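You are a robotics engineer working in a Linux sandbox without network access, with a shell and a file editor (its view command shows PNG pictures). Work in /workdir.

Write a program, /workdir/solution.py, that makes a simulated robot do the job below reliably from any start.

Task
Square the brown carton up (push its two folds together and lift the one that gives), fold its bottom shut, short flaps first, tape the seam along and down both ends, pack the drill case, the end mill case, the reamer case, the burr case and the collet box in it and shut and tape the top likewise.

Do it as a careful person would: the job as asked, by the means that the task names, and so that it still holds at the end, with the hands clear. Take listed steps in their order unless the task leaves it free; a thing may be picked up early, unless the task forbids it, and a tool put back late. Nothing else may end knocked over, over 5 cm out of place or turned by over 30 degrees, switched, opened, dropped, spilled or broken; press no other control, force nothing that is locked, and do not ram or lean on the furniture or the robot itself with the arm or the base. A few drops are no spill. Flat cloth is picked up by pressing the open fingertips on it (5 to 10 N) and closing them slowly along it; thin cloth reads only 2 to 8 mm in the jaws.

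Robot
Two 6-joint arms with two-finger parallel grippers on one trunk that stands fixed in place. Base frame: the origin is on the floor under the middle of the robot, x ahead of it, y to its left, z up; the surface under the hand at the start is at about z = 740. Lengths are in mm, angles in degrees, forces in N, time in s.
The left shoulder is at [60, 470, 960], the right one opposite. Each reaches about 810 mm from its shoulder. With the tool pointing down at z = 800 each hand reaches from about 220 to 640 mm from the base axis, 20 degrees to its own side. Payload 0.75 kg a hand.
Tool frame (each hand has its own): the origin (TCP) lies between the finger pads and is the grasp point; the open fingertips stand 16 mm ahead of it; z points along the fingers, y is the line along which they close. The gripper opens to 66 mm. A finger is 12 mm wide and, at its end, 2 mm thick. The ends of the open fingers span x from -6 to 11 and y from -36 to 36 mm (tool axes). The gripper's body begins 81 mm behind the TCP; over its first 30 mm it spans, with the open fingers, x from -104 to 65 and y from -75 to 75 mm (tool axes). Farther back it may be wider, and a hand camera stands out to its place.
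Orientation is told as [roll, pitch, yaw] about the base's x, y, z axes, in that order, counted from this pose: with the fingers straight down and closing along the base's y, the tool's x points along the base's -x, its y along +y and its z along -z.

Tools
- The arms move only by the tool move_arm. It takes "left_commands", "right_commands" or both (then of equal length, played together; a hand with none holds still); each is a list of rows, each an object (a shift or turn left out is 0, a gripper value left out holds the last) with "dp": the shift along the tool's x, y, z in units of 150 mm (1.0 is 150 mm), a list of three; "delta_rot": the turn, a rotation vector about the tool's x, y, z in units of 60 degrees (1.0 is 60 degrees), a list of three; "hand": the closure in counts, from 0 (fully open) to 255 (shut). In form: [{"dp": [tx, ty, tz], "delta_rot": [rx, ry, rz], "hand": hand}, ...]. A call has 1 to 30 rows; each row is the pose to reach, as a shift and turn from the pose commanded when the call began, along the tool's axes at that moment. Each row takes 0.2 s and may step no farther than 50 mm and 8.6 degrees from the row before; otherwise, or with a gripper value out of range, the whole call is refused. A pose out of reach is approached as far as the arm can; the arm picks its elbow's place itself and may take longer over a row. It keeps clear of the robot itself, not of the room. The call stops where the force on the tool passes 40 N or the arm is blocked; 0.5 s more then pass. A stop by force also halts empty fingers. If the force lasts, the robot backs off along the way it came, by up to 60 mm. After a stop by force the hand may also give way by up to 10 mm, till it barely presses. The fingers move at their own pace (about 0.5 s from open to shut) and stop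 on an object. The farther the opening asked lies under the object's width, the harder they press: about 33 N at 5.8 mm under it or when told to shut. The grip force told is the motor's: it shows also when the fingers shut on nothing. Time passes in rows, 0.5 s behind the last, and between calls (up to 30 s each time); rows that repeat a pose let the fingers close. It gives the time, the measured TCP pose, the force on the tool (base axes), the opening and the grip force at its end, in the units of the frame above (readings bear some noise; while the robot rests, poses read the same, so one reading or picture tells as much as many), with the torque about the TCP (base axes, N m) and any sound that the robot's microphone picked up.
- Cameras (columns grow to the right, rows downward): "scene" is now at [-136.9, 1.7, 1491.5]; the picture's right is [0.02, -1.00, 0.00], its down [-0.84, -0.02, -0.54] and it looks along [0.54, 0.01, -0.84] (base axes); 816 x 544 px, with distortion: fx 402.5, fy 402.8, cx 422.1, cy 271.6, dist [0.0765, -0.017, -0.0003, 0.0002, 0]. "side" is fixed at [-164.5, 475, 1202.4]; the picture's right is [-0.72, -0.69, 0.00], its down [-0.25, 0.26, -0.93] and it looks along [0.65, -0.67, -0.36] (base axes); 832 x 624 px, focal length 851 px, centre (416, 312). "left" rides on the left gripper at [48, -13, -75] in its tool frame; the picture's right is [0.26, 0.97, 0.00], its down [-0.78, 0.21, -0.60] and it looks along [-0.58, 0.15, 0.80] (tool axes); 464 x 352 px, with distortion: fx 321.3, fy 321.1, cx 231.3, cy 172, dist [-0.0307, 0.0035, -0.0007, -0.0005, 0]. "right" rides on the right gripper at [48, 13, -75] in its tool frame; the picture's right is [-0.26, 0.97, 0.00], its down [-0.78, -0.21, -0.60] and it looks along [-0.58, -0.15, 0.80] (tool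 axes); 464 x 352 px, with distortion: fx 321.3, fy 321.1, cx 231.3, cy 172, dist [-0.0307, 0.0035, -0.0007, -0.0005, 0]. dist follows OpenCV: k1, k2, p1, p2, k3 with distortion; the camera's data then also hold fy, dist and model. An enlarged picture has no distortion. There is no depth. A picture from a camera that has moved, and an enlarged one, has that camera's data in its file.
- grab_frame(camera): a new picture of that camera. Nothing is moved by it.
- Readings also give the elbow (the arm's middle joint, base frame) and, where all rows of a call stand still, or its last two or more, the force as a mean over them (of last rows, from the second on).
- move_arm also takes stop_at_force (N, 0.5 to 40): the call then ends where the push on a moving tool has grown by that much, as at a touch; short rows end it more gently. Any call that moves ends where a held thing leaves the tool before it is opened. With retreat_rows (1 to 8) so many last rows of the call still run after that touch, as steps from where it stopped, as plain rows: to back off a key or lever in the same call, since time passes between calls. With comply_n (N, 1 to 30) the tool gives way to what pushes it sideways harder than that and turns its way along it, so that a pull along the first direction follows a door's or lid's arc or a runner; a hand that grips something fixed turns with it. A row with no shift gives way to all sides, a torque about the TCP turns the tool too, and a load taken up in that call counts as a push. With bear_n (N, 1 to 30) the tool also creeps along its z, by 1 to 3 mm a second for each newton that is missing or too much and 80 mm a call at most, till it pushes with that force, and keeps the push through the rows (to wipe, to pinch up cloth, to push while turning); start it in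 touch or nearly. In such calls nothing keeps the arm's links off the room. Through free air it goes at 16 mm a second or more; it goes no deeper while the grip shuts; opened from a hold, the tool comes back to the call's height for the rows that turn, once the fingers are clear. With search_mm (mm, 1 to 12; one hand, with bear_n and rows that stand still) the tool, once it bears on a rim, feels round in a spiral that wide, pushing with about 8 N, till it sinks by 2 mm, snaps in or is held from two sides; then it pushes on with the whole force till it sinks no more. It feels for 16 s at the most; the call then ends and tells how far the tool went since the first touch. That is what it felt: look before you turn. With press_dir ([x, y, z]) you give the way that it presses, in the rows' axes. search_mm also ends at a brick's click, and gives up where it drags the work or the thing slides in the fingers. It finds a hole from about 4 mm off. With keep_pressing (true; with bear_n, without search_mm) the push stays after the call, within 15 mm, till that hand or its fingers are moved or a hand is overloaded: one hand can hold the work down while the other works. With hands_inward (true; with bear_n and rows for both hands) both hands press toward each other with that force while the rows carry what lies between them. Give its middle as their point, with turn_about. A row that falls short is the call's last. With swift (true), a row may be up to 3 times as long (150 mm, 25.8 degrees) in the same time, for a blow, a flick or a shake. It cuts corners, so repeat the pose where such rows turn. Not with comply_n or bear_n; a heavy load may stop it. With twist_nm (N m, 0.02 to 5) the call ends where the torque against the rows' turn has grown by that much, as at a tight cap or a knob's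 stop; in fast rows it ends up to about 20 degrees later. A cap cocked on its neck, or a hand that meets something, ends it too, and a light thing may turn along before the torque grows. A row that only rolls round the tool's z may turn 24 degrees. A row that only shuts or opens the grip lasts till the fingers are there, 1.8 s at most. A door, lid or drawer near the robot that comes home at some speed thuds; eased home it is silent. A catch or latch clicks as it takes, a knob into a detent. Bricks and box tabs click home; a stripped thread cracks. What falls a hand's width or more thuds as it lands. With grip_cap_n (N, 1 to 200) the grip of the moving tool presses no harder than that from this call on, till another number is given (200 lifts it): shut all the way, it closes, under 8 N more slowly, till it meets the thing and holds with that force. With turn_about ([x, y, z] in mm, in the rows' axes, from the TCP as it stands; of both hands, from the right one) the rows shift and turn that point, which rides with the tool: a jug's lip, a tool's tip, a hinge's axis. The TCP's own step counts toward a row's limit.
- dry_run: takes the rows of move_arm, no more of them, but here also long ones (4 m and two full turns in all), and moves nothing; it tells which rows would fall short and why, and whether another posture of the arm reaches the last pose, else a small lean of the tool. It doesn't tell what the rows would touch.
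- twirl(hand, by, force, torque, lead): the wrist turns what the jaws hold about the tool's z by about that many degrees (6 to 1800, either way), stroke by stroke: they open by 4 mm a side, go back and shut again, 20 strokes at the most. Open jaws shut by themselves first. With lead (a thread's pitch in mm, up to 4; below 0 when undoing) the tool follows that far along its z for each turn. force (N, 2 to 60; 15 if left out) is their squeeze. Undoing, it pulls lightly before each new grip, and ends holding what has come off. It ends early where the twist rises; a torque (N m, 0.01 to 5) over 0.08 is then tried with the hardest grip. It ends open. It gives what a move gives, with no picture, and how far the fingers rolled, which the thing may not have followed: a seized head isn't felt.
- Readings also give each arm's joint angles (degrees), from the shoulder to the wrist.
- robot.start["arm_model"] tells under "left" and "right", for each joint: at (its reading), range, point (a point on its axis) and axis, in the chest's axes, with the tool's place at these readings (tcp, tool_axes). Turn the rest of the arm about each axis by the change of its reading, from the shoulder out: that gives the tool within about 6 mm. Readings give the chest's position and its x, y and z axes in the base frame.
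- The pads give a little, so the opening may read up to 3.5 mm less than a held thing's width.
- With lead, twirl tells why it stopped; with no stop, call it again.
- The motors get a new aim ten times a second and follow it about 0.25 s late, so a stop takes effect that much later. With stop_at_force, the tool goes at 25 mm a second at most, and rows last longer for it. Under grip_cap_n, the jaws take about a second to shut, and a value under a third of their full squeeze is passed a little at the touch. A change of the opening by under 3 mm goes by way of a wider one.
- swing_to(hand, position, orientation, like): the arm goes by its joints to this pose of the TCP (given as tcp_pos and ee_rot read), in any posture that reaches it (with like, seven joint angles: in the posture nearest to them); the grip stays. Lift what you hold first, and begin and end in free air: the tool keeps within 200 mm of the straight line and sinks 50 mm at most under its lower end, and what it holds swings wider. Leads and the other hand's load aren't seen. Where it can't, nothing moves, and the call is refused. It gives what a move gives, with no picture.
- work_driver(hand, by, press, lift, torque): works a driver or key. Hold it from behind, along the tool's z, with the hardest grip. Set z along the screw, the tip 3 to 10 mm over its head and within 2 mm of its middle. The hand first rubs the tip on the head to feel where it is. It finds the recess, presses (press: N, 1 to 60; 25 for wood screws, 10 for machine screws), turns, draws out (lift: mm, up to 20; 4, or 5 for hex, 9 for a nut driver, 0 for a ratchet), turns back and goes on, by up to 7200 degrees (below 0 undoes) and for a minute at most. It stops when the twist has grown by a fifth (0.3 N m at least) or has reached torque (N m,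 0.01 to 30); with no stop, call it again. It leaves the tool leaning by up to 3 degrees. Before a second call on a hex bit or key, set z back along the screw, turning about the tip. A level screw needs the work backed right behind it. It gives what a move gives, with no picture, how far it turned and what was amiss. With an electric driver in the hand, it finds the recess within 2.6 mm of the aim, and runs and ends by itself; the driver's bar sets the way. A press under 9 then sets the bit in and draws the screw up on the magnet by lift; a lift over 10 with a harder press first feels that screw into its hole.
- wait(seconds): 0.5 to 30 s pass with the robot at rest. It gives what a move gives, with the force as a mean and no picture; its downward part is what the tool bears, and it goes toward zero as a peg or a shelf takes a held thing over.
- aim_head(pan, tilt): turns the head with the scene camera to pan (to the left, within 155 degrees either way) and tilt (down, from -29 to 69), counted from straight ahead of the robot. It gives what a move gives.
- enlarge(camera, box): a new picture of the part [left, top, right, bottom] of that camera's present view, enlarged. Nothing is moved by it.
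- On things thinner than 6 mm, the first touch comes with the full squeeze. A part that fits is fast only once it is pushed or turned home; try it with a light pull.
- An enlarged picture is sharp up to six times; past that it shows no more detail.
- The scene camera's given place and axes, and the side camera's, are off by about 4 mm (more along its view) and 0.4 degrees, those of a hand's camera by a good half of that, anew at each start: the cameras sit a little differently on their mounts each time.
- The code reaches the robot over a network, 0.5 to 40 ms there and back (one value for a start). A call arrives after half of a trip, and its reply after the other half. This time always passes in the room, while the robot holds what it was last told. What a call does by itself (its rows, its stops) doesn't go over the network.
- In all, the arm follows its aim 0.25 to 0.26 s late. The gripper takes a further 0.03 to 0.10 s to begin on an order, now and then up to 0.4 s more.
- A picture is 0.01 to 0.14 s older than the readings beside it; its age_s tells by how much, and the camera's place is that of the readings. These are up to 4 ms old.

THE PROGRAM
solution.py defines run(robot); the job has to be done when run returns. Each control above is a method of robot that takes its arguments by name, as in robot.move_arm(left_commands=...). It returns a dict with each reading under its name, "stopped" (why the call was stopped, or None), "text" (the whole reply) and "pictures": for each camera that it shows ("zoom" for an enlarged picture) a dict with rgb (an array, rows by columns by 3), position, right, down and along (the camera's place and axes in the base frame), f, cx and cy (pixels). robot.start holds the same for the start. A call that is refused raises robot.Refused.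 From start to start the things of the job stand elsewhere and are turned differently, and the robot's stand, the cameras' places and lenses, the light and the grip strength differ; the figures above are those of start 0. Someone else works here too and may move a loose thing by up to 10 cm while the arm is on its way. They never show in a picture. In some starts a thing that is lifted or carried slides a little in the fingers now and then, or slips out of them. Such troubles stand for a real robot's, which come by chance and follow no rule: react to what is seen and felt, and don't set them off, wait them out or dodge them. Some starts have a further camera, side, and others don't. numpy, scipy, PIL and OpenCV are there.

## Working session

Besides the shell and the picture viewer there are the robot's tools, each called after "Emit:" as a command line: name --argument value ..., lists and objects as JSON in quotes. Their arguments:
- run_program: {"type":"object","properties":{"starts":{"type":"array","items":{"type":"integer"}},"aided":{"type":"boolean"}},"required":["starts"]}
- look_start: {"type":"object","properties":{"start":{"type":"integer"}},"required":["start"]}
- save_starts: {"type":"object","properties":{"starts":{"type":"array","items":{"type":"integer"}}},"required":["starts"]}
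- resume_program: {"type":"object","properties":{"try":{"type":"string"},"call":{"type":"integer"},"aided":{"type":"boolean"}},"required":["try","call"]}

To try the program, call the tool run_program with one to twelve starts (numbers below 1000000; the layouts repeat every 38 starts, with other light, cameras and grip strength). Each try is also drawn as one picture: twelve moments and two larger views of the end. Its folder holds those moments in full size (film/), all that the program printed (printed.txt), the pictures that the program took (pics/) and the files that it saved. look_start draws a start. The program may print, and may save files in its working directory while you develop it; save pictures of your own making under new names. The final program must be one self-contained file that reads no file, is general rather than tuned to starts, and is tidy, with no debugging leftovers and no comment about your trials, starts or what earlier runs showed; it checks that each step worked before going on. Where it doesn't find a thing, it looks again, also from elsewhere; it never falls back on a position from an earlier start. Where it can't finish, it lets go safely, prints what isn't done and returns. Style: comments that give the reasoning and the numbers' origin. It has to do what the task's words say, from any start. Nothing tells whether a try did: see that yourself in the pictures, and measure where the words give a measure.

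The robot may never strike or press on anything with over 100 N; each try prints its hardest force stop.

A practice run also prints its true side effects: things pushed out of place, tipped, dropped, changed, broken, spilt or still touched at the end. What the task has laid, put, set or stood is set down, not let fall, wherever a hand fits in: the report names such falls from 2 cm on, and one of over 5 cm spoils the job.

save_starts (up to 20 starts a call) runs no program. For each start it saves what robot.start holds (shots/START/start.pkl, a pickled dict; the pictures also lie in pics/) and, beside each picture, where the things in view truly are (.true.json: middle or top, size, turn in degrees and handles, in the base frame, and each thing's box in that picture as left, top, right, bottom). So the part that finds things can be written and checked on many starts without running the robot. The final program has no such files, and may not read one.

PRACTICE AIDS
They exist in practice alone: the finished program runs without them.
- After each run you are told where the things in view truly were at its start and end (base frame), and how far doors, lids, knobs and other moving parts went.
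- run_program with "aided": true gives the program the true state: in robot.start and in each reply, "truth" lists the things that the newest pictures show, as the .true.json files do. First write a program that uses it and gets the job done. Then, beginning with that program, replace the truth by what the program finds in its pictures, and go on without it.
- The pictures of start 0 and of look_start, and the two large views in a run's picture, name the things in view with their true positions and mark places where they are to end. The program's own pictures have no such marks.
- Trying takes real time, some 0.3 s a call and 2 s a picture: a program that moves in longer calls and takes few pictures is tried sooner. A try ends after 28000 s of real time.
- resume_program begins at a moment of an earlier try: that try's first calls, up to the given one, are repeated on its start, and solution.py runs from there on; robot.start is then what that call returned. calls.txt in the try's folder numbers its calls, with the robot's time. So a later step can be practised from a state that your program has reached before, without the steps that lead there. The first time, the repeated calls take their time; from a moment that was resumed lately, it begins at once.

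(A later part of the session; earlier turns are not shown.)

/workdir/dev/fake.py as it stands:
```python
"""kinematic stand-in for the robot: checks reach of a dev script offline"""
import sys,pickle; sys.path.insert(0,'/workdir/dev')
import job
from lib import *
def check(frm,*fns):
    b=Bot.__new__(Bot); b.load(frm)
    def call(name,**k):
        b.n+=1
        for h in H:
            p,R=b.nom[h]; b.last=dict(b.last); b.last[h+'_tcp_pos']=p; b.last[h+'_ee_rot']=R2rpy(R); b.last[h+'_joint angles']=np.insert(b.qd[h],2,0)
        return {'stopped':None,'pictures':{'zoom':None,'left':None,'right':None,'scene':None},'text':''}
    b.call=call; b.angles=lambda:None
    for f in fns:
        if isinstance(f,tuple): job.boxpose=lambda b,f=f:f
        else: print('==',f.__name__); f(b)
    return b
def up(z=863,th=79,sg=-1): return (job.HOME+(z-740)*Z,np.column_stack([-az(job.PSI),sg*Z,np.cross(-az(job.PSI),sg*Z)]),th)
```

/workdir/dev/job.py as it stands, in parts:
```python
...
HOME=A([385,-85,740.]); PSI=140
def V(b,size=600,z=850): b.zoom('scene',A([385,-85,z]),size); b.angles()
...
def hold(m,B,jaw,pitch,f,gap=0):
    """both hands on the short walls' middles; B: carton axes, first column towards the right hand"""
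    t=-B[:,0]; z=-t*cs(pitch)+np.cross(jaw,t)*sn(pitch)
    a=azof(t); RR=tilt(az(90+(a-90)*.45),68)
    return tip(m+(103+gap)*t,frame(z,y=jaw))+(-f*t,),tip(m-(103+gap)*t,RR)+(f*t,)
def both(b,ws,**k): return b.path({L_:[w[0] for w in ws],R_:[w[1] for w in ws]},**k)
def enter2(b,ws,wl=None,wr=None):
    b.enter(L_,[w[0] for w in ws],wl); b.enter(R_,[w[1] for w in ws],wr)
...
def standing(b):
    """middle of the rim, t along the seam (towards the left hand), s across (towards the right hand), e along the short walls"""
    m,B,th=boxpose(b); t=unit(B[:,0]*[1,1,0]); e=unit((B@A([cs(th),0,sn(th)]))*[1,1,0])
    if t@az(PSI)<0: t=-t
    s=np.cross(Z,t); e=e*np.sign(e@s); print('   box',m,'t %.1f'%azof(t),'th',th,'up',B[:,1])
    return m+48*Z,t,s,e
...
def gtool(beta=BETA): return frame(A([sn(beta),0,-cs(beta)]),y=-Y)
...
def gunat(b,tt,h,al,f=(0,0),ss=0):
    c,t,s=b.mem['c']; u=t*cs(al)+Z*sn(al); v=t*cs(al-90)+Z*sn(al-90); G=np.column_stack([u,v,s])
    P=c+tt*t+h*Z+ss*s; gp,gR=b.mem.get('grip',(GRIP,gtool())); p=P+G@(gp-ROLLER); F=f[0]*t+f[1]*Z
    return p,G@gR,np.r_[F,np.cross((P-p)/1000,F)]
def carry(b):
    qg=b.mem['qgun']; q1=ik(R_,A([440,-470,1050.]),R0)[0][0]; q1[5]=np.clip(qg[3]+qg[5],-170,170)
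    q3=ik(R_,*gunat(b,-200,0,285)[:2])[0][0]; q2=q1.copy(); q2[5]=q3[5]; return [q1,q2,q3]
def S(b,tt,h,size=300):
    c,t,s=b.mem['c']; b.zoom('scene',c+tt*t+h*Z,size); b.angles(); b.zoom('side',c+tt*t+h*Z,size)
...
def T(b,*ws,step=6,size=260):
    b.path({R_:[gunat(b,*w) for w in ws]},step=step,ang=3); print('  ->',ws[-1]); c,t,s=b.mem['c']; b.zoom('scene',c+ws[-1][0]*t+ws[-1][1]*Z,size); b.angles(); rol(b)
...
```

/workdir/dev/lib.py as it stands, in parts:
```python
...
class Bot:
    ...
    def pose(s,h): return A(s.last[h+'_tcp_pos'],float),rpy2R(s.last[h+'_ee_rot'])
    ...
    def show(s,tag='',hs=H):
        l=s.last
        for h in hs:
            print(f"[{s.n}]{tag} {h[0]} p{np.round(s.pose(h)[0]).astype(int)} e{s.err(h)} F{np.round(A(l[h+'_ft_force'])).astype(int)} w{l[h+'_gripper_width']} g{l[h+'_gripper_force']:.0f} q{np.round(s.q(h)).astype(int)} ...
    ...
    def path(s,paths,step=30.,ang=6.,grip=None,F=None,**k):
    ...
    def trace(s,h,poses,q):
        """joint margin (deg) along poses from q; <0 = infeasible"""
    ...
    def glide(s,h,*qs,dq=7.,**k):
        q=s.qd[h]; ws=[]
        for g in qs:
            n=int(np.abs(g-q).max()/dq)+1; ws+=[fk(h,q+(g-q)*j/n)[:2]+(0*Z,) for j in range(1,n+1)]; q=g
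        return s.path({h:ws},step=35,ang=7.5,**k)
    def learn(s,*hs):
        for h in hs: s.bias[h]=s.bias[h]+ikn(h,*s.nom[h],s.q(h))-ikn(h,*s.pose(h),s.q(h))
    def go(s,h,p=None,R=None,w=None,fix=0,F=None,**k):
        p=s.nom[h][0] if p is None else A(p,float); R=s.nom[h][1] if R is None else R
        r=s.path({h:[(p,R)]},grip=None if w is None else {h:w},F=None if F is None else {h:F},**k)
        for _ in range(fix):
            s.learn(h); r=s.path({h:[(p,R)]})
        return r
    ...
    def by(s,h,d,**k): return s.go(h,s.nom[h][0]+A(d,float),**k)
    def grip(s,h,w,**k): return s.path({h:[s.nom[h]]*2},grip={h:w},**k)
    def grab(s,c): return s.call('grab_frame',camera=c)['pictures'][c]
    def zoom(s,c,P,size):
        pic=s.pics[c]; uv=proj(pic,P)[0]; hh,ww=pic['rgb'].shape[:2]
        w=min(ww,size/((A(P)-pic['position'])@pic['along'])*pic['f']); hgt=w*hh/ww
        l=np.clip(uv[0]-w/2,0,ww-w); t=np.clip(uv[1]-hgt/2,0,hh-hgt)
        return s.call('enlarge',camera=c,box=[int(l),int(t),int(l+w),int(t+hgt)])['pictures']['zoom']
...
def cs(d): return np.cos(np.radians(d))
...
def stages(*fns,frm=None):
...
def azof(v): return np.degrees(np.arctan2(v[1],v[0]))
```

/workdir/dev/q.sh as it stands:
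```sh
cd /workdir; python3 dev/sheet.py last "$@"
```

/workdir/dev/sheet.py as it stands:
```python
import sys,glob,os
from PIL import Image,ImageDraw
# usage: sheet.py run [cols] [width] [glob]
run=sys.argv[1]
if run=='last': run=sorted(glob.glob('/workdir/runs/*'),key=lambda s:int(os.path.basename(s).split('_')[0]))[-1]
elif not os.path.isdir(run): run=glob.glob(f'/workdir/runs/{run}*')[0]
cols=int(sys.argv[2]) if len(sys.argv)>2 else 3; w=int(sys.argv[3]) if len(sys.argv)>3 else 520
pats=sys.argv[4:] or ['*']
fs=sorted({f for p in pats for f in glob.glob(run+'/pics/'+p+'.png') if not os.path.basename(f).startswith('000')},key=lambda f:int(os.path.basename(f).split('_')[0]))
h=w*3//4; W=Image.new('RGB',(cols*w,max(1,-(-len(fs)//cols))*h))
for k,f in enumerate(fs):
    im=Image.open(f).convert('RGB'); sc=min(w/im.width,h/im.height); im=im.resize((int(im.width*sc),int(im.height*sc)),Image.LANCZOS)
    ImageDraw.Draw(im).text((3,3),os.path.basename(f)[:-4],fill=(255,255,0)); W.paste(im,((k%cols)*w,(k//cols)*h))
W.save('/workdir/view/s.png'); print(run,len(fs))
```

```bash
cd /workdir; ls tools runs; cat runs/034_start34/calls.txt | tail -50; ls runs/034_start34 runs/034_start34/film
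```

```text
runs:
003_start0
004_start0
005_start3
006_start0
007_start3
008_start7
009_start7
010_start16
010_start7
011_start7
012_start7
013_start7
014_start7
015_start0
016_start34
017_start34
018_start34
019_start34
020_start34
021_start34
022_start34
023_start34
024_start34
025_start34
026_start34
027_start34
028_start34
029_start34
030_start34
031_start34
032_start34
033_start34
034_start34

tools:
81 145.0 s move_arm
82 146.6 s move_arm
83 148.3 s move_arm
84 148.3 s grab_frame
85 155.2 s move_arm
86 160.5 s move_arm
87 164.4 s move_arm
88 165.8 s move_arm
89 166.5 s move_arm
90 166.5 s enlarge
91 166.8 s enlarge
92 170.2 s move_arm
93 170.3 s enlarge
94 171.7 s move_arm
95 171.7 s enlarge
96 173.1 s move_arm
97 173.1 s enlarge
98 175.9 s move_arm
99 175.9 s enlarge
100 179.3 s move_arm
101 179.3 s enlarge
102 181.1 s move_arm
103 184.3 s move_arm
104 184.3 s enlarge
105 184.4 s enlarge
106 185.8 s move_arm
107 187.9 s move_arm
108 191.1 s move_arm
109 191.1 s enlarge
110 195.6 s move_arm
111 195.6 s enlarge
112 200.6 s move_arm
113 200.6 s enlarge
114 203.0 s move_arm
115 203.0 s enlarge
116 203.1 s enlarge
117 203.2 s enlarge
118 204.9 s move_arm
119 205.0 s enlarge
120 205.0 s enlarge
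121 206.8 s move_arm
122 206.8 s enlarge
123 206.9 s enlarge
124 208.7 s move_arm
125 208.7 s enlarge
126 208.7 s enlarge
127 210.5 s move_arm
128 210.5 s enlarge
129 210.6 s enlarge
130 210.7 s enlarge
runs/034_start34:
calls.txt
film
film.png
pics
printed.txt
solution.py

runs/034_start34/film:
00_167s.png
01_167s.png
02_176s.png
03_176s.png
04_186s.png
05_186s.png
06_196s.png
07_196s.png
08_207s.png
09_207s.png
10_211s.png
11_211s.png
```

View /workdir/start0/pics/000_scene.png

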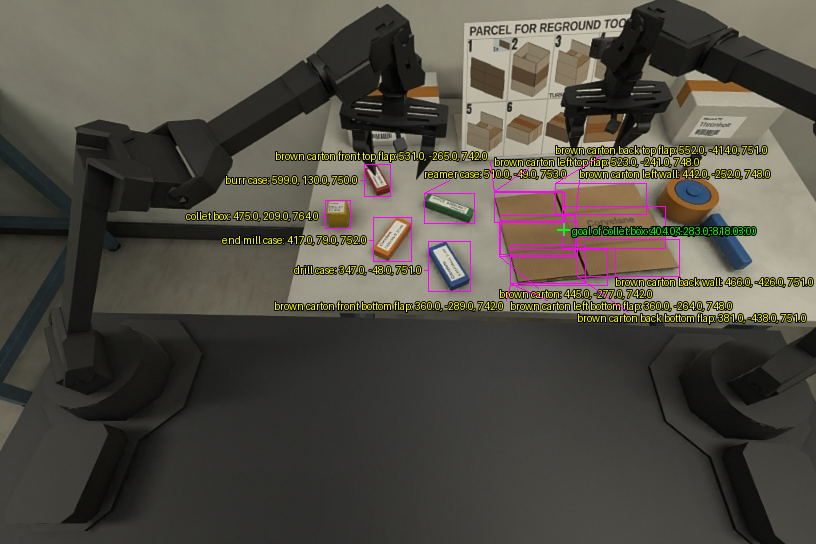

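```bash
cd /workdir; cat >> dev/job.py <<'EOF'
def tape2(b):
    T(b,(30,14,268,(3,-7)),(70,14,245,(3,-7)),(98,14,222,(3,-7)))
    T(b,(104,14,216,(3,-6)),(112,10,211,(0,-6)),(116,2,208,(-4,-5)),(116,-10,206,(-6,-4))); b.show()
    T(b,(116,-50,205,(-7,-4))); S(b,116,-30); b.show()
    for al in (220,235,250): T(b,(116,-50,al,(-7,-1))); b.zoom('side',b.mem['c'][0]+116*b.mem['c'][1]-40*Z,200)
    T(b,(150,-55,250)); S(b,116,-30)
EOF
cat > /tmp/c.py <<'EOF'
import sys; sys.path.insert(0,'/workdir/dev')
from fake import *
import job
job.S=lambda *a,**k:None
job.rol=lambda b:b.show()
b=check('shift'); b.zoom=lambda *a:None
job.tape2(b)
EOF
python3 /tmp/c.py
cat > solution.py <<'EOF'
import sys; sys.path.insert(0,'/workdir/dev')
from job import *
run=stages(tape2,frm='shift')
EOF
```

```text
  -> (98, 14, 222, (3, -7))
[109] l p[396 -19 926] e[0. 0. 0.] F[ 2 -4 14] w0.0 g4 q[47 32 78 38 44 27] 
[109] r p[ 202   36 1067] e[0. 0. 0.] F[4 2 3] w21.6 g27 q[ 93  24  73 -59  79  31] 
  -> (116, -10, 206, (-6, -4))
[110] l p[396 -19 926] e[0. 0. 0.] F[ 2 -4 14] w0.0 g4 q[47 32 78 38 44 27] 
[110] r p[ 158   66 1008] e[0. 0. 0.] F[4 2 3] w21.6 g27 q[100  39  67 -70  88  33] 
[110] l p[396 -19 926] e[0. 0. 0.] F[ 2 -4 14] w0.0 g4 q[47 32 78 38 44 27] 
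[110] r p[ 158   66 1008] e[0. 0. 0.] F[4 2 3] w21.6 g27 q[100  39  67 -70  88  33] 
  -> (116, -50, 205, (-7, -4))
[111] l p[396 -19 926] e[0. 0. 0.] F[ 2 -4 14] w0.0 g4 q[47 32 78 38 44 27] 
[111] r p[157  67 965] e[0. 0. 0.] F[4 2 3] w21.6 g27 q[100  42  69 -70  87  38] 
[111] l p[396 -19 926] e[0. 0. 0.] F[ 2 -4 14] w0.0 g4 q[47 32 78 38 44 27] 
[111] r p[157  67 965] e[0. 0. 0.] F[4 2 3] w21.6 g27 q[100  42  69 -70  87  38] 
  -> (116, -50, 220, (-7, -1))
[112] l p[396 -19 926] e[0. 0. 0.] F[ 2 -4 14] w0.0 g4 q[47 32 78 38 44 27] 
[112] r p[ 183   49 1000] e[0. 0. 0.] F[4 2 3] w21.6 g27 q[ 95  30  77 -62  77  40] 
  -> (116, -50, 235, (-7, -1))
[113] l p[396 -19 926] e[0. 0. 0.] F[ 2 -4 14] w0.0 g4 q[47 32 78 38 44 27] 
[113] r p[ 216   27 1024] e[0. 0. 0.] F[4 2 3] w21.6 g27 q[ 89  19  84 -51  66  38] 
  -> (116, -50, 250, (-7, -1))
[114] l p[396 -19 926] e[0. 0. 0.] F[ 2 -4 14] w0.0 g4 q[47 32 78 38 44 27] 
[114] r p[ 253    2 1038] e[0. 0. 0.] F[4 2 3] w21.6 g27 q[ 79  11  90 -37  55  32] 
  -> (150, -55, 250)
[115] l p[396 -19 926] e[0. 0. 0.] F[ 2 -4 14] w0.0 g4 q[47 32 78 38 44 27] 
[115] r p[ 224   21 1033] e[0. 0. 0.] F[4 2 3] w21.6 g27 q[ 83  14  87 -38  57  36] 
```

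Emit:
resume_program --try "034_start34" --call 107 --aided true

```text
start 34: the program ran to its end; ended at 214 s after 22 calls; force stops 0; side effects: pk carton back bottom is still touched; pk gun is still touched; picture: runs/035_start34/film.png
truly, at the start (base frame, mm): brown carton middle [416.0, -64.0, 742.0], turned -77.0 degrees; drill case middle [472.0, 144.0, 751.0], turned -87.0 degrees; brown carton inside top [375.0, -74.0, 818.0], turned -77.0 degrees; end mill case middle [502.0, 323.0, 752.0], turned -127.0 degrees; reamer case middle [638.0, 231.0, 753.0], turned 14.0 degrees; burr case middle [320.0, 191.0, 750.0], turned -66.0 degrees; collet box middle [614.0, 320.0, 764.0], turned -37.0 degrees; brown carton left bottom flap middle [330.0, -58.0, 748.0], turned to 0.0 degrees (shut 90.0, open 0.0); brown carton front bottom flap middle [332.0, -84.0, 742.0], turned to 0.0 degrees (shut 90.0, open 0.0); brown carton back bottom flap middle [366.0, -230.0, 751.0], turned to 0.0 degrees (shut 90.0, open 0.0); brown carton left wall middle [411.0, -40.0, 748.0], turned to 2.0 degrees (shut 90.0, open 0.0); brown carton back wall middle [450.0, -210.0, 751.0], turned to 178.0 degrees (shut 90.0, open 0.0); brown carton left top flap middle [491.0, -21.0, 748.0], turned to 0.0 degrees (shut 90.0, open 0.0); brown carton front top flap middle [500.0, -45.0, 742.0], turned to 0.0 degrees (shut 90.0, open 0.0); brown carton back top flap middle [534.0, -191.0, 751.0], turned to 0.0 degrees (shut 90.0, open 0.0)
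truly, at the end (base frame, mm): brown carton middle [330.0, -140.0, 864.0], turned -34.0 degrees; drill case middle [472.0, 144.0, 751.0], turned -87.0 degrees; brown carton inside top [373.0, -76.0, 906.0], turned -34.0 degrees; end mill case middle [502.0, 323.0, 752.0], turned -127.0 degrees; reamer case middle [638.0, 231.0, 753.0], turned 14.0 degrees; burr case middle [320.0, 191.0, 750.0], turned -66.0 degrees; collet box middle [614.0, 320.0, 764.0], turned -37.0 degrees; brown carton back bottom flap middle [397.0, -46.0, 912.0], turned to 90.3 degrees (shut 90.0, open 0.0); brown carton back wall middle [418.0, -14.0, 864.0], turned to 91.0 degrees (shut 90.0, open 0.0); blue tape gun middle [281.0, -8.0, 1054.0], turned -40.0 degrees; brown carton left bottom flap middle [321.0, -42.0, 908.0], turned to 90.5 degrees (shut 90.0, open 0.0); brown carton front bottom flap middle [351.0, -108.0, 912.0], turned to 90.4 degrees (shut 90.0, open 0.0); brown carton left wall middle [290.0, -20.0, 864.0], turned to 89.0 degrees (shut 90.0, open 0.0); brown carton back top flap middle [417.0, -16.0, 778.0], turned to 3.0 degrees (shut 90.0, open 0.0); brown carton left top flap middle [290.0, -20.0, 781.0], turned to 0.0 degrees (shut 90.0, open 0.0); brown carton front top flap middle [329.0, -141.0, 778.0], turned to -1.6 degrees (shut 90.0, open 0.0)
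truly, parts that move: brown carton left bottom flap turns from 90 (shut) to 0 (open) degrees: 0 at the start, 0 to 90.5 on the way, 90.5 at the end; brown carton front bottom flap turns from 90 (shut) to 0 (open) degrees: 0 at the start, 0 to 90.4 on the way, 90.4 at the end; brown carton back bottom flap turns from 90 (shut) to 0 (open) degrees: 0 at the start, 0 to 90.4 on the way, 90.3 at the end; brown carton left wall turns from 90 (shut) to 0 (open) degrees: 2 at the start, 2 to 89 on the way, 89 at the end; brown carton back wall turns from 90 (shut) to 0 (open) degrees: 178 at the start, 91 to 178 on the way, 91 at the end; brown carton left top flap turns from 90 (shut) to 0 (open) degrees: 0 at the start, 0 to 0 on the way, 0 at the end; brown carton front top flap turns from 90 (shut) to 0 (open) degrees: 0 at the start, -1.6 to 0 on the way, -1.6 at the end; brown carton back top flap turns from 90 (shut) to 0 (open) degrees: 0 at the start, 0 to 3.3 on the way, 3 at the end
```

```bash
cd /workdir; cat view/log.txt; sh dev/q.sh 4 400
```

```text
== tape2
[108] NOTE heard: rip, rip, rip stopped= None
[109] NOTE heard: rip, rip stopped= None
  -> (98, 14, 222, (3, -7))
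   T [330.0, -140.0, 864.0] -34.0 90 bbf=90.3 btf=3.1 bw=91 fbf=90.3 lbf=90.4 ltf=0 lw=89 rbf=90.3 ('G', [236.0, 8.0, 1057.0], -36.0, 88)
   roller read [102.2   0.1  17.2] F [-5.   5.2  0.3] w 22.0 true [91.1  7.3 13.5] al 222
[111] NOTE heard: rip stopped= None
  -> (116, -10, 206, (-6, -4))
   T [330.0, -140.0, 864.0] -34.0 90 bbf=90.3 btf=3.1 bw=91 fbf=90.2 lbf=90.4 ltf=0 lw=89 rbf=90.3 ('G', [220.0, 29.0, 1024.0], -38.0, 88)
   roller read [87.7 -4.1 14.7] F [ 0.6 -0.2  3.4] w 22.0 true [74.5  3.2 14.5] al 201
[112] l p[396 -20 923] e[-0.  -1.5 -3.1] F[ 0 -1 16] w0.2 g4 q[47 32 78 38 44 26] 
[112] r p[ 181   59 1024] e[22.7 -6.3 15.9] F[0 0 3] w22.0 g27 q[ 98  38  67 -72  89  29] 
[113] NOTE heard: rip stopped= None
  -> (116, -50, 205, (-7, -4))
   T [330.0, -140.0, 864.0] -34.0 90 bbf=90.4 btf=3.1 bw=91 fbf=90.2 lbf=90.5 ltf=0 lw=89 rbf=90.5 ('G', [223.0, 33.0, 999.0], -38.0, 80)
   roller read [78.9 -8.2 -5.8] F [ 2.3 -1.5 10.7] w 24.3 true [57.9 -1.7 12.7] al 190
   T [330.0, -140.0, 864.0] -34.0 90 bbf=90.4 btf=3.1 bw=91 fbf=90.2 lbf=90.5 ltf=0 lw=89 rbf=90.5 ('G', [223.0, 33.0, 999.0], -38.0, 80)
[116] l p[396 -20 923] e[-0.  -1.5 -3.2] F[ 2 -3 14] w0.2 g4 q[47 32 78 38 44 26] 
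[116] r p[184  62 991] e[27.8 -5.1 26.1] F[-1  2 11] w24.3 g27 q[ 97  41  70 -74  88  30] 
  -> (116, -50, 220, (-7, -1))
   T [330.0, -140.0, 864.0] -34.0 90 bbf=90.3 btf=3 bw=91 fbf=90.3 lbf=90.5 ltf=0 lw=89 rbf=90.5 ('G', [254.0, 10.0, 1024.0], -39.0, 75)
   roller read [64.8 -7.4 -5.9] F [ 5.1 -5.4  7.2] w 25.4 true [37.   0.5 13.1] al 202
  -> (116, -50, 235, (-7, -1))
   T [330.0, -140.0, 864.0] -34.0 90 bbf=90.3 btf=3.1 bw=91 fbf=90.3 lbf=90.5 ltf=0 lw=89 rbf=90.5 ('G', [287.0, -13.0, 1049.0], -38.0, 77)
   roller read [ 57.5 -13.3  -0.6] F [ 4.5 -4.5 12.8] w 25.6 true [23.7 -4.5 13.7] al 216
  -> (116, -50, 250, (-7, -1))
   T [330.0, -140.0, 864.0] -34.0 90 bbf=90.3 btf=3.3 bw=91 fbf=90.3 lbf=90.5 ltf=0 lw=89 rbf=90.5 ('G', [319.0, -35.0, 1065.0], -36.0, 78)
   roller read [ 54.4 -19.4   4.6] F [ 3.1 -3.7 20.7] w 26.8 true [ 14.7 -10.9  13.7] al 229
  -> (150, -55, 250)
   T [330.0, -140.0, 864.0] -34.0 90 bbf=90.3 btf=3 bw=91 fbf=90.4 lbf=90.5 ltf=0 lw=89 rbf=90.5 ('G', [281.0, -8.0, 1054.0], -40.0, 65)
   roller read [104.7 -19.9 -11. ] F [-2.7  1.3 12.7] w 32.9 true [46.5 -6.   9.6] al 222
   T [330.0, -140.0, 864.0] -34.0 90 bbf=90.3 btf=3 bw=91 fbf=90.4 lbf=90.5 ltf=0 lw=89 rbf=90.5 ('G', [281.0, -8.0, 1054.0], -40.0, 65)
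SAVED tape2 at call 129
/workdir/runs/035_start34 14
```

View /workdir/view/s.png

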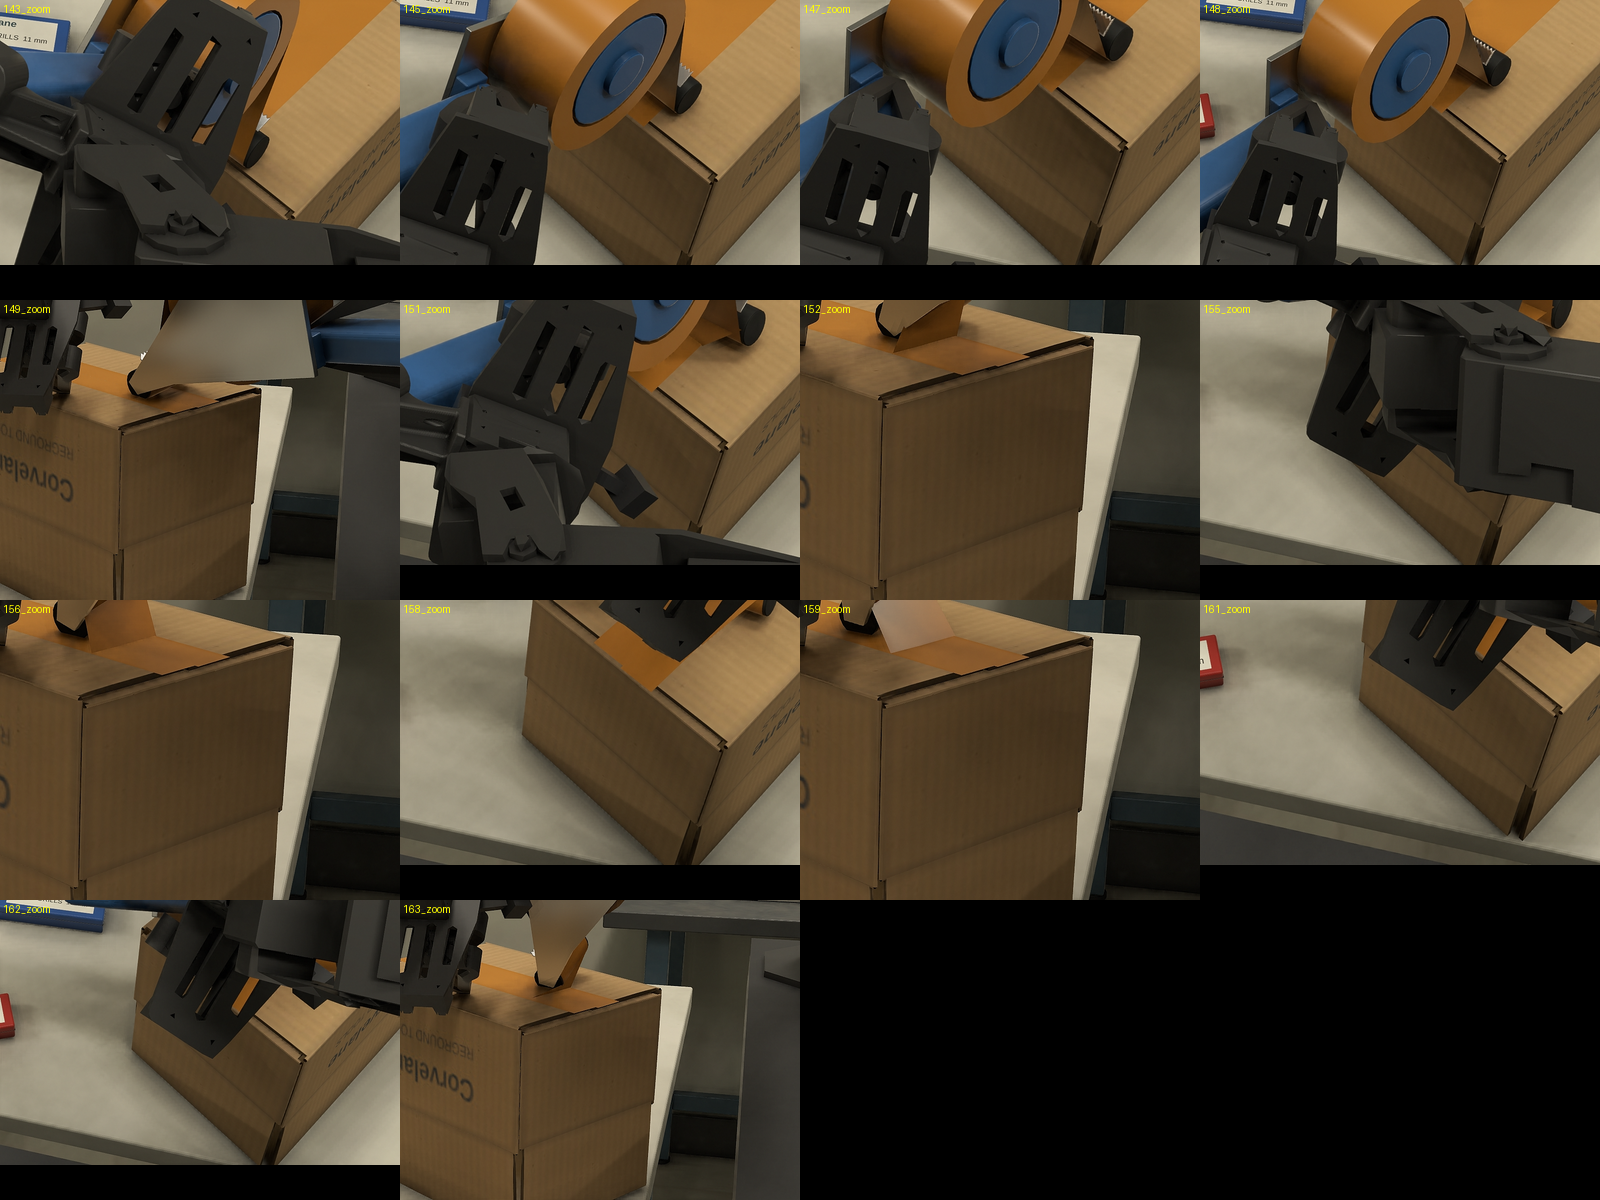

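```bash
cd /workdir; cat >> dev/job.py <<'EOF'
def roller(b):
    c,t,s=b.mem['c']; p,R=b.pose(R_); gp,gR=b.mem['grip']; P=p+R@gR.T@(ROLLER-gp)-c
    return P@t,P[2]
def tape2(b):
    T(b,(20,14,262,(3,-7)),(45,14,235,(3,-7)),(70,14,208,(3,-7)),(80,14,208,(3,-7)))
    h0=roller(b)[1]; tt=90
    while roller(b)[1]>h0-7 and tt<150:
        tt+=7; T(b,(tt,14,208,(3,-7)))
    t1,h1=roller(b)
    T(b,(t1+4,h0-16,208,(-1,-6)),(t1+4,h0-24,208,(-6,-5))); b.show()
    t1,h1=roller(b)
    T(b,(t1,h0-66,208,(-7,-4))); S(b,116,-30); b.show()
    t1,h1=roller(b)
    for al in (220,235,250): T(b,(t1,h1,al,(-7,-1))); b.zoom('side',b.mem['c'][0]+116*b.mem['c'][1]-40*Z,200)
    T(b,(t1+35,h1,250)); S(b,116,-30)
EOF
```

```text
(no output)
```

Emit:
resume_program --try "034_start34" --call 107 --aided true

```text
start 34: the program ran to its end; ended at 217 s after 30 calls; force stops 0; side effects: pk carton back bottom is still touched; pk gun is still touched; picture: runs/036_start34/film.png
truly, at the start (base frame, mm): brown carton middle [416.0, -64.0, 742.0], turned -77.0 degrees; drill case middle [472.0, 144.0, 751.0], turned -87.0 degrees; brown carton inside top [375.0, -74.0, 818.0], turned -77.0 degrees; end mill case middle [502.0, 323.0, 752.0], turned -127.0 degrees; reamer case middle [638.0, 231.0, 753.0], turned 14.0 degrees; burr case middle [320.0, 191.0, 750.0], turned -66.0 degrees; collet box middle [614.0, 320.0, 764.0], turned -37.0 degrees; brown carton left bottom flap middle [330.0, -58.0, 748.0], turned to 0.0 degrees (shut 90.0, open 0.0); brown carton front bottom flap middle [332.0, -84.0, 742.0], turned to 0.0 degrees (shut 90.0, open 0.0); brown carton back bottom flap middle [366.0, -230.0, 751.0], turned to 0.0 degrees (shut 90.0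, open 0.0); brown carton left wall middle [411.0, -40.0, 748.0], turned to 2.0 degrees (shut 90.0, open 0.0); brown carton back wall middle [450.0, -210.0, 751.0], turned to 178.0 degrees (shut 90.0, open 0.0); brown carton left top flap middle [491.0, -21.0, 748.0], turned to 0.0 degrees (shut 90.0, open 0.0); brown carton front top flap middle [500.0, -45.0, 742.0], turned to 0.0 degrees (shut 90.0, open 0.0); brown carton back top flap middle [534.0, -191.0, 751.0], turned to 0.0 degrees (shut 90.0, open 0.0)
truly, at the end (base frame, mm): brown carton middle [334.0, -140.0, 864.0], turned -33.0 degrees; drill case middle [472.0, 144.0, 751.0], turned -87.0 degrees; brown carton inside top [376.0, -76.0, 906.0], turned -33.0 degrees; end mill case middle [502.0, 323.0, 752.0], turned -127.0 degrees; reamer case middle [638.0, 231.0, 753.0], turned 14.0 degrees; burr case middle [320.0, 191.0, 750.0], turned -66.0 degrees; collet box middle [614.0, 320.0, 764.0], turned -37.0 degrees; brown carton back bottom flap middle [399.0, -44.0, 912.0], turned to 90.3 degrees (shut 90.0, open 0.0); brown carton back wall middle [420.0, -13.0, 864.0], turned to 90.9 degrees (shut 90.0, open 0.0); blue tape gun middle [257.0, 0.0, 1015.0], turned -27.0 degrees; brown carton left bottom flap middle [323.0, -42.0, 908.0], turned to 90.4 degrees (shut 90.0, open 0.0); brown carton front bottom flap middle [355.0, -108.0, 912.0], turned to 90.2 degrees (shut 90.0, open 0.0); brown carton left wall middle [291.0, -21.0, 864.0], turned to 89.1 degrees (shut 90.0, open 0.0); brown carton back top flap middle [418.0, -15.0, 778.0], turned to 3.6 degrees (shut 90.0, open 0.0); brown carton left top flap middle [291.0, -21.0, 781.0], turned to 0.0 degrees (shut 90.0, open 0.0); brown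 carton front top flap middle [333.0, -141.0, 778.0], turned to -1.6 degrees (shut 90.0, open 0.0)
truly, parts that move: brown carton left bottom flap turns from 90 (shut) to 0 (open) degrees: 0 at the start, 0 to 90.4 on the way, 90.4 at the end; brown carton front bottom flap turns from 90 (shut) to 0 (open) degrees: 0 at the start, 0 to 90.3 on the way, 90.2 at the end; brown carton back bottom flap turns from 90 (shut) to 0 (open) degrees: 0 at the start, 0 to 90.3 on the way, 90.3 at the end; brown carton left wall turns from 90 (shut) to 0 (open) degrees: 2 at the start, 2 to 89.1 on the way, 89.1 at the end; brown carton back wall turns from 90 (shut) to 0 (open) degrees: 178 at the start, 90.9 to 178 on the way, 90.9 at the end; brown carton left top flap turns from 90 (shut) to 0 (open) degrees: 0 at the start, 0 to 0 on the way, 0 at the end; brown carton front top flap turns from 90 (shut) to 0 (open) degrees: 0 at the start, -1.7 to 0 on the way, -1.6 at the end; brown carton back top flap turns from 90 (shut) to 0 (open) degrees: 0 at the start, 0 to 3.7 on the way, 3.6 at the end
```

```bash
cd /workdir; grep -v '^   T' view/log.txt; sh dev/q.sh 5 320
```

```text
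== tape2
[108] NOTE heard: rip, rip, rip stopped= None
[109] NOTE heard: rip stopped= None
  -> (80, 14, 208, (3, -7))
   roller read [86.1 -0.  14.6] F [-5.3  5.1 -0.1] w 22.0 true [74.   4.8 12.5] al 208
  -> (97, 14, 208, (3, -7))
   roller read [102.8   0.2  14.4] F [-6.1  5.4 -1.5] w 22.0 true [90.7  5.  12.4] al 208
[113] NOTE heard: rip stopped= None
  -> (104, 14, 208, (3, -7))
   roller read [109.9   0.4  14.6] F [-5.2  5.4 -1.2] w 22.0 true [96.9  5.5 12.6] al 208
  -> (111, 14, 208, (3, -7))
   roller read [124.8   1.8   8.3] F [-4.4  5.7 -3.5] w 22.0 true [112.    6.9   5.4] al 209
  -> (118, 14, 208, (3, -7))
   roller read [128.9   1.5   5.9] F [-6.2  5.7 -4.2] w 21.7 true [117.9   5.8   1.2] al 210
[119] NOTE heard: rip stopped= None
  -> (np.float64(132.85332553214644), np.float64(-9.404789813343314), 208, (-6, -5))
   roller read [125.7   0.8  -8.9] F [ 4.3 -0.1 -0.2] w 21.7 true [116.9   3.4 -15.9] al 210
[120] l p[396 -20 923] e[ 0.1 -1.4 -3.1] F[ 2 -3 14] w0.2 g4 q[47 32 78 38 44 26] 
[120] r p[ 155   69 1016] e[ 7.6 -4.1  2.3] F[-4  2  0] w21.7 g27 q[100  39  64 -68  89  32] 
[121] NOTE heard: rip stopped= None
  -> (np.float64(125.74834987656367), np.float64(-51.404789813343314), 208, (-7, -4))
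   roller read [116.8   0.9 -46.8] F [ 5.2  1.  -1.7] w 22.9 true [117.7   1.9 -65.3] al 214
[124] l p[396 -20 923] e[ 0.2 -1.4 -3.1] F[ 2 -2 15] w0.2 g4 q[47 32 78 38 44 26] 
[124] r p[162  64 977] e[ 8.4 -5.   5.7] F[-5  2 -2] w22.9 g27 q[ 99  40  69 -69  86  39] 
  -> (np.float64(116.83205671155292), np.float64(-46.76308045980852), 220, (-7, -1))
   roller read [112.1  -1.2 -44.2] F [13.1 -7.  -6.2] w 23.2 true [116.5   1.7 -61.1] al 225
[128] NOTE heard: snap stopped= None
  -> (np.float64(116.83205671155292), np.float64(-46.76308045980852), 235, (-7, -1))
   roller read [111.9  -2.9 -37.4] F [12.1 -6.9 -1.5] w 23.2 true [121.   -0.1 -51.7] al 240
  -> (np.float64(116.83205671155292), np.float64(-46.76308045980852), 250, (-7, -1))
   roller read [115.9  -4.8 -32.5] F [12.6 -6.1  4.9] w 23.3 true [130.4  -0.6 -41.4] al 256
  -> (np.float64(151.83205671155292), np.float64(-46.76308045980852), 250)
   roller read [141.9  -5.1 -37.6] F [-4.3  5.7 -6.3] w 22.5 true [149.8  -5.9 -46.7] al 254
SAVED tape2 at call 137
/workdir/runs/036_start34 18
```

View /workdir/view/s.png

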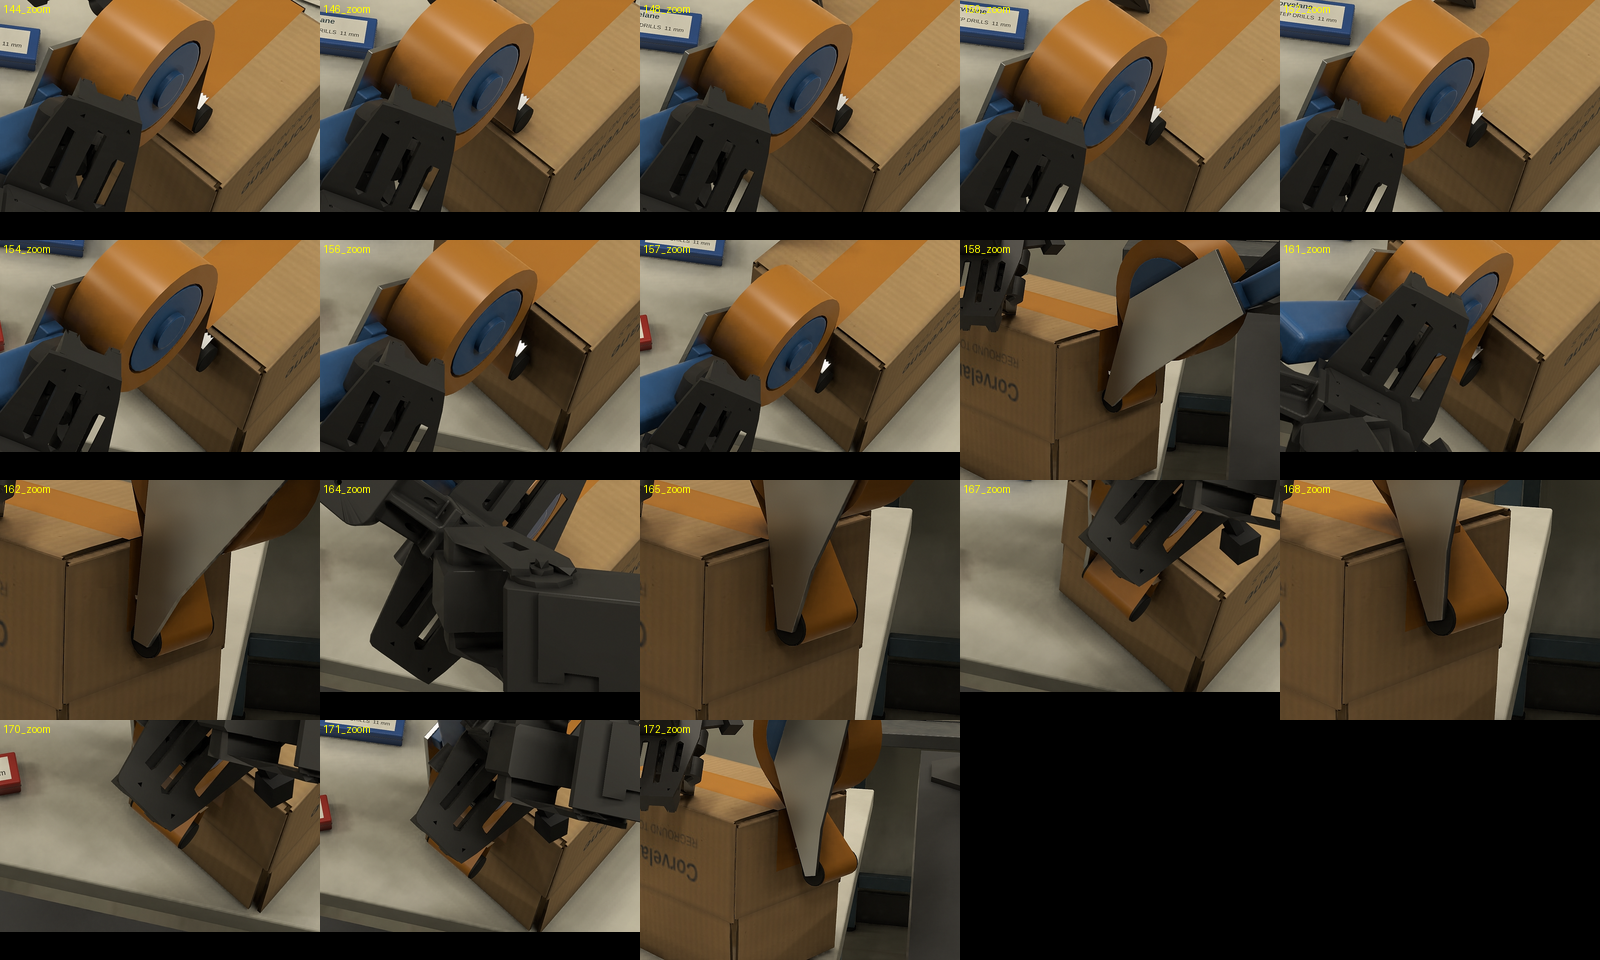

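```bash
cd /workdir; cat >> dev/job.py <<'EOF'
PACK=A([350,-10,740.])
def putback(b):
    c,t,s=b.mem['c']
    b.path({R_:[gunat(b,150,60,255)]}); b.by(L_,40*Z,F=0*Z); b.go(L_,(330,200,1050))
    qg=b.mem['qgun']; q1,q2,q3=carry(b); p,R=b.mem['gun']
    b.path({R_:[gunat(b,0,70,275)]}); b.glide(R_,q2,q1,qg-[0,20,0,0,0,0],qg); b.show('',[R_])
    b.go(R_,p+40*Z,R,fix=1); b.zoom('scene',p,400); print(b.now.get('blue tape gun'))
    R=R@gtool(46).T@gtool(50)
    b.go(R_,p+12*Z,R,step=5); b.mem['load'+R_]=(0,0*Z); b.go(R_,p,R,step=3); b.show('',[R_]); b.zoom('scene',p,400); print(b.now.get('blue tape gun'))
    b.grip(R_,50); b.by(R_,-50*R[:,2]+30*Z); b.zoom('scene',p,400); print(b.now.get('blue tape gun'))
    b.glide(R_,qg-[0,20,0,0,0,0],ik(R_,A([350,-350,1050.]),R0)[0][0])
def flip2(b):
    c,t,s,e=standing(b); m=c-48*Z; y0=azof(t)
    def plan(sg,j):
        def at(m,yaw,ph,f,gap=0):
            B=rot(Z,yaw-90)@rot(Y,sg*ph)@np.column_stack([-Y,X,Z]); return hold(m,B,j*B[:,1],-25*j*cs(ph),f,gap)
        top=(HOME+PACK)/2+172*Z
        pre=[at(m+100*Z,y0,0,0,60),at(m,y0,0,0,25)]
        turn=[at(m*[1,1,0]+top*Z,y0,0,10)]+[at(top,PSI,p,10) for p in range(20,181,20)]+[at(PACK+100*Z,PSI,180,10)]
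        return at,pre,turn
    opts=[(sg,j) for sg in (1,-1) for j in (1,-1)]
    for o in opts:
        at,pre,turn=plan(*o); ws=[w[0] for w in pre+turn]; print(o,[round(b.trace(L_,ws,q)) for q in ik(L_,*ws[0][:2])[0]],'mount z',-ws[0][1][2,0],'z',ws[0][1][:,2],[b.trace(R_,[w[1] for w in pre+turn],q) for q in ik(R_,*pre[0][1][:2])[0]])
EOF
cat > /tmp/c.py <<'EOF'
import sys; sys.path.insert(0,'/workdir/dev')
from fake import *
import job
b=check('tape2'); b.zoom=lambda *a:None
job.putback(b)
job.boxpose=lambda b:up(th=89)
job.flip2(b)
EOF
python3 /tmp/c.py | cut -c1-200
```

```text
[144] r p[ 515 -498  808] e[0. 0. 0.] F[ 0 -7 -6] w22.5 g27 q[ -8  23 129 149  20  20] 
{'name': 'blue tape gun', 'centre': [257.0, -1.0, 1015.0], 'size': [307.0, 125.0, 58.0], 'yaw': -27.0, 'tilt': 92, 'foot_top_z': [850.0, 1181.0], 'handles': [[219.0, 20.0, 1100.0]]}
[148] r p[ 515 -498  768] e[0. 0. 0.] F[ 0 -7 -6] w22.5 g27 q[ -8  32 129 159  32   8] 
{'name': 'blue tape gun', 'centre': [257.0, -1.0, 1015.0], 'size': [307.0, 125.0, 58.0], 'yaw': -27.0, 'tilt': 92, 'foot_top_z': [850.0, 1181.0], 'handles': [[219.0, 20.0, 1100.0]]}
{'name': 'blue tape gun', 'centre': [257.0, -1.0, 1015.0], 'size': [307.0, 125.0, 58.0], 'yaw': -27.0, 'tilt': 92, 'foot_top_z': [850.0, 1181.0], 'handles': [[219.0, 20.0, 1100.0]]}
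   box [385. -85. 863.] t 140.0 th 89 up [-0. -0. -1.]
(1, 1) [-323, 14] mount z 0.9063077870366502 z [ 0.7 -0.6 -0.4] [np.float64(21.209526829281415), np.float64(10.91511050462286)]
(1, -1) [14, -323] mount z -0.9063077870366502 z [ 0.7 -0.6 -0.4] [np.float64(21.209526829281415), np.float64(10.91511050462286)]
(-1, 1) [18, -323] mount z 0.9063077870366502 z [ 0.7 -0.6 -0.4] [np.float64(21.209526829281415), np.float64(10.91511050462286)]
(-1, -1) [-323, 22] mount z -0.9063077870366502 z [ 0.7 -0.6 -0.4] [np.float64(21.209526829281415), np.float64(10.91511050462286)]
```

```bash
cd /workdir; cat >> dev/job.py <<'EOF'
def flip2(b):
    b.grab('scene'); c,t,s,e=standing(b); m=c-48*Z; y0=azof(t)
    def at(m,yaw,ph,f,gap=0):
        B=rot(Z,yaw-90)@rot(Y,-ph)@np.column_stack([-Y,X,Z]); return hold(m,B,-B[:,1],25*cs(ph),f,gap)
    top=(HOME+PACK)/2+175*Z
    pre=[at(m+120*Z,y0,0,0,60),at(m,y0,0,0,25)]
    turn=[at(m*[1,1,0]+top*Z,y0,0,10)]+[at(top,PSI,p,10) for p in range(20,181,20)]+[at(PACK+100*Z,PSI,180,10)]
    enter2(b,pre+turn,60,0); b.show()
    both(b,pre); b.learn(*H); both(b,pre[1:]); b.show(); V(b)
    both(b,[at(m,y0,0,0,0),at(m,y0,0,10)],step=8); b.show()
    for i,j in ((0,1),(1,4),(4,7),(7,10),(10,11)): both(b,turn[i:j],step=12,ang=4); b.show(); V(b)
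    both(b,[at(PACK+50*Z,PSI,180,10)],step=6); b.show(); V(b)
    both(b,[at(PACK+54*Z,PSI,180,0,g) for g in (3,25)],step=8)
    both(b,[at(PACK+230*Z,PSI,180,0,45)]); V(b)
EOF
cat > solution.py <<'EOF'
import sys; sys.path.insert(0,'/workdir/dev')
from job import *
run=stages(putback,flip2,frm='tape2')
EOF
```

```text
(no output)
```

Emit:
resume_program --try "036_start34" --call 137 --aided true

```text
start 34: the program ran to its end; ended at 294 s after 41 calls; force stops 0; side effects: pk carton right is still touched; pk carton left is still touched; picture: runs/037_start34/film.png
truly, at the start (base frame, mm): brown carton middle [416.0, -64.0, 742.0], turned -77.0 degrees; drill case middle [472.0, 144.0, 751.0], turned -87.0 degrees; brown carton inside top [375.0, -74.0, 818.0], turned -77.0 degrees; end mill case middle [502.0, 323.0, 752.0], turned -127.0 degrees; reamer case middle [638.0, 231.0, 753.0], turned 14.0 degrees; burr case middle [320.0, 191.0, 750.0], turned -66.0 degrees; collet box middle [614.0, 320.0, 764.0], turned -37.0 degrees; brown carton left bottom flap middle [330.0, -58.0, 748.0], turned to 0.0 degrees (shut 90.0, open 0.0); brown carton front bottom flap middle [332.0, -84.0, 742.0], turned to 0.0 degrees (shut 90.0, open 0.0); brown carton back bottom flap middle [366.0, -230.0, 751.0], turned to 0.0 degrees (shut 90.0, open 0.0); brown carton left wall middle [411.0, -40.0, 748.0], turned to 2.0 degrees (shut 90.0, open 0.0); brown carton back wall middle [450.0, -210.0, 751.0], turned to 178.0 degrees (shut 90.0, open 0.0); brown carton left top flap middle [491.0, -21.0, 748.0], turned to 0.0 degrees (shut 90.0, open 0.0); brown carton front top flap middle [500.0, -45.0, 742.0], turned to 0.0 degrees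 (shut 90.0, open 0.0); brown carton back top flap middle [534.0, -191.0, 751.0], turned to 0.0 degrees (shut 90.0, open 0.0)
truly, at the end (base frame, mm): brown carton middle [415.0, 48.0, 792.0], turned -41.0 degrees; drill case middle [472.0, 144.0, 751.0], turned -87.0 degrees; brown carton inside top [358.0, -18.0, 797.0], turned -41.0 degrees; end mill case middle [502.0, 323.0, 752.0], turned -127.0 degrees; reamer case middle [638.0, 231.0, 753.0], turned 14.0 degrees; burr case middle [320.0, 191.0, 750.0], turned -66.0 degrees; collet box middle [614.0, 320.0, 764.0], turned -37.0 degrees; brown carton left wall middle [293.0, 66.0, 822.0], turned to 89.0 degrees (shut 90.0, open 0.0); brown carton right wall middle [447.0, -65.0, 844.0], turned to 89.0 degrees (shut 90.0, open 0.0); brown carton right bottom flap middle [406.0, -61.0, 803.0], turned to 89.9 degrees (shut 90.0, open 0.0); brown carton left bottom flap middle [310.0, 22.0, 788.0], turned to 89.9 degrees (shut 90.0, open 0.0); brown carton left top flap middle [316.0, 105.0, 891.0], turned to -0.0 degrees (shut 90.0, open 0.0); brown carton right top flap middle [470.0, -27.0, 914.0], turned to -0.0 degrees (shut 90.0, open 0.0); brown carton back bottom flap middle [335.0, -46.0, 813.0], turned to 90.2 degrees (shut 90.0, open 0.0); brown carton front bottom flap middle [379.0, 3.0, 772.0], turned to 90.2 degrees (shut 90.0, open 0.0); brown carton back wall middle [325.0, -47.0, 874.0], turned to 91.0 degrees (shut 90.0, open 0.0)
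truly, parts that move: brown carton left bottom flap turns from 90 (shut) to 0 (open) degrees: 0 at the start, 0 to 90.4 on the way, 89.9 at the end; brown carton front bottom flap turns from 90 (shut) to 0 (open) degrees: 0 at the start, 0 to 90.3 on the way, 90.2 at the end; brown carton back bottom flap turns from 90 (shut) to 0 (open) degrees: 0 at the start, 0 to 90.3 on the way, 90.2 at the end; brown carton left wall turns from 90 (shut) to 0 (open) degrees: 2 at the start, 2 to 89.1 on the way, 89 at the end; brown carton back wall turns from 90 (shut) to 0 (open) degrees: 178 at the start, 90.9 to 178 on the way, 91 at the end; brown carton left top flap turns from 90 (shut) to 0 (open) degrees: 0 at the start, 0 to 0 on the way, -0 at the end; brown carton front top flap turns from 90 (shut) to 0 (open) degrees: 0 at the start, -1.7 to 0 on the way, -0.2 at the end; brown carton back top flap turns from 90 (shut) to 0 (open) degrees: 0 at the start, 0 to 3.6 on the way, 1.4 at the end
```

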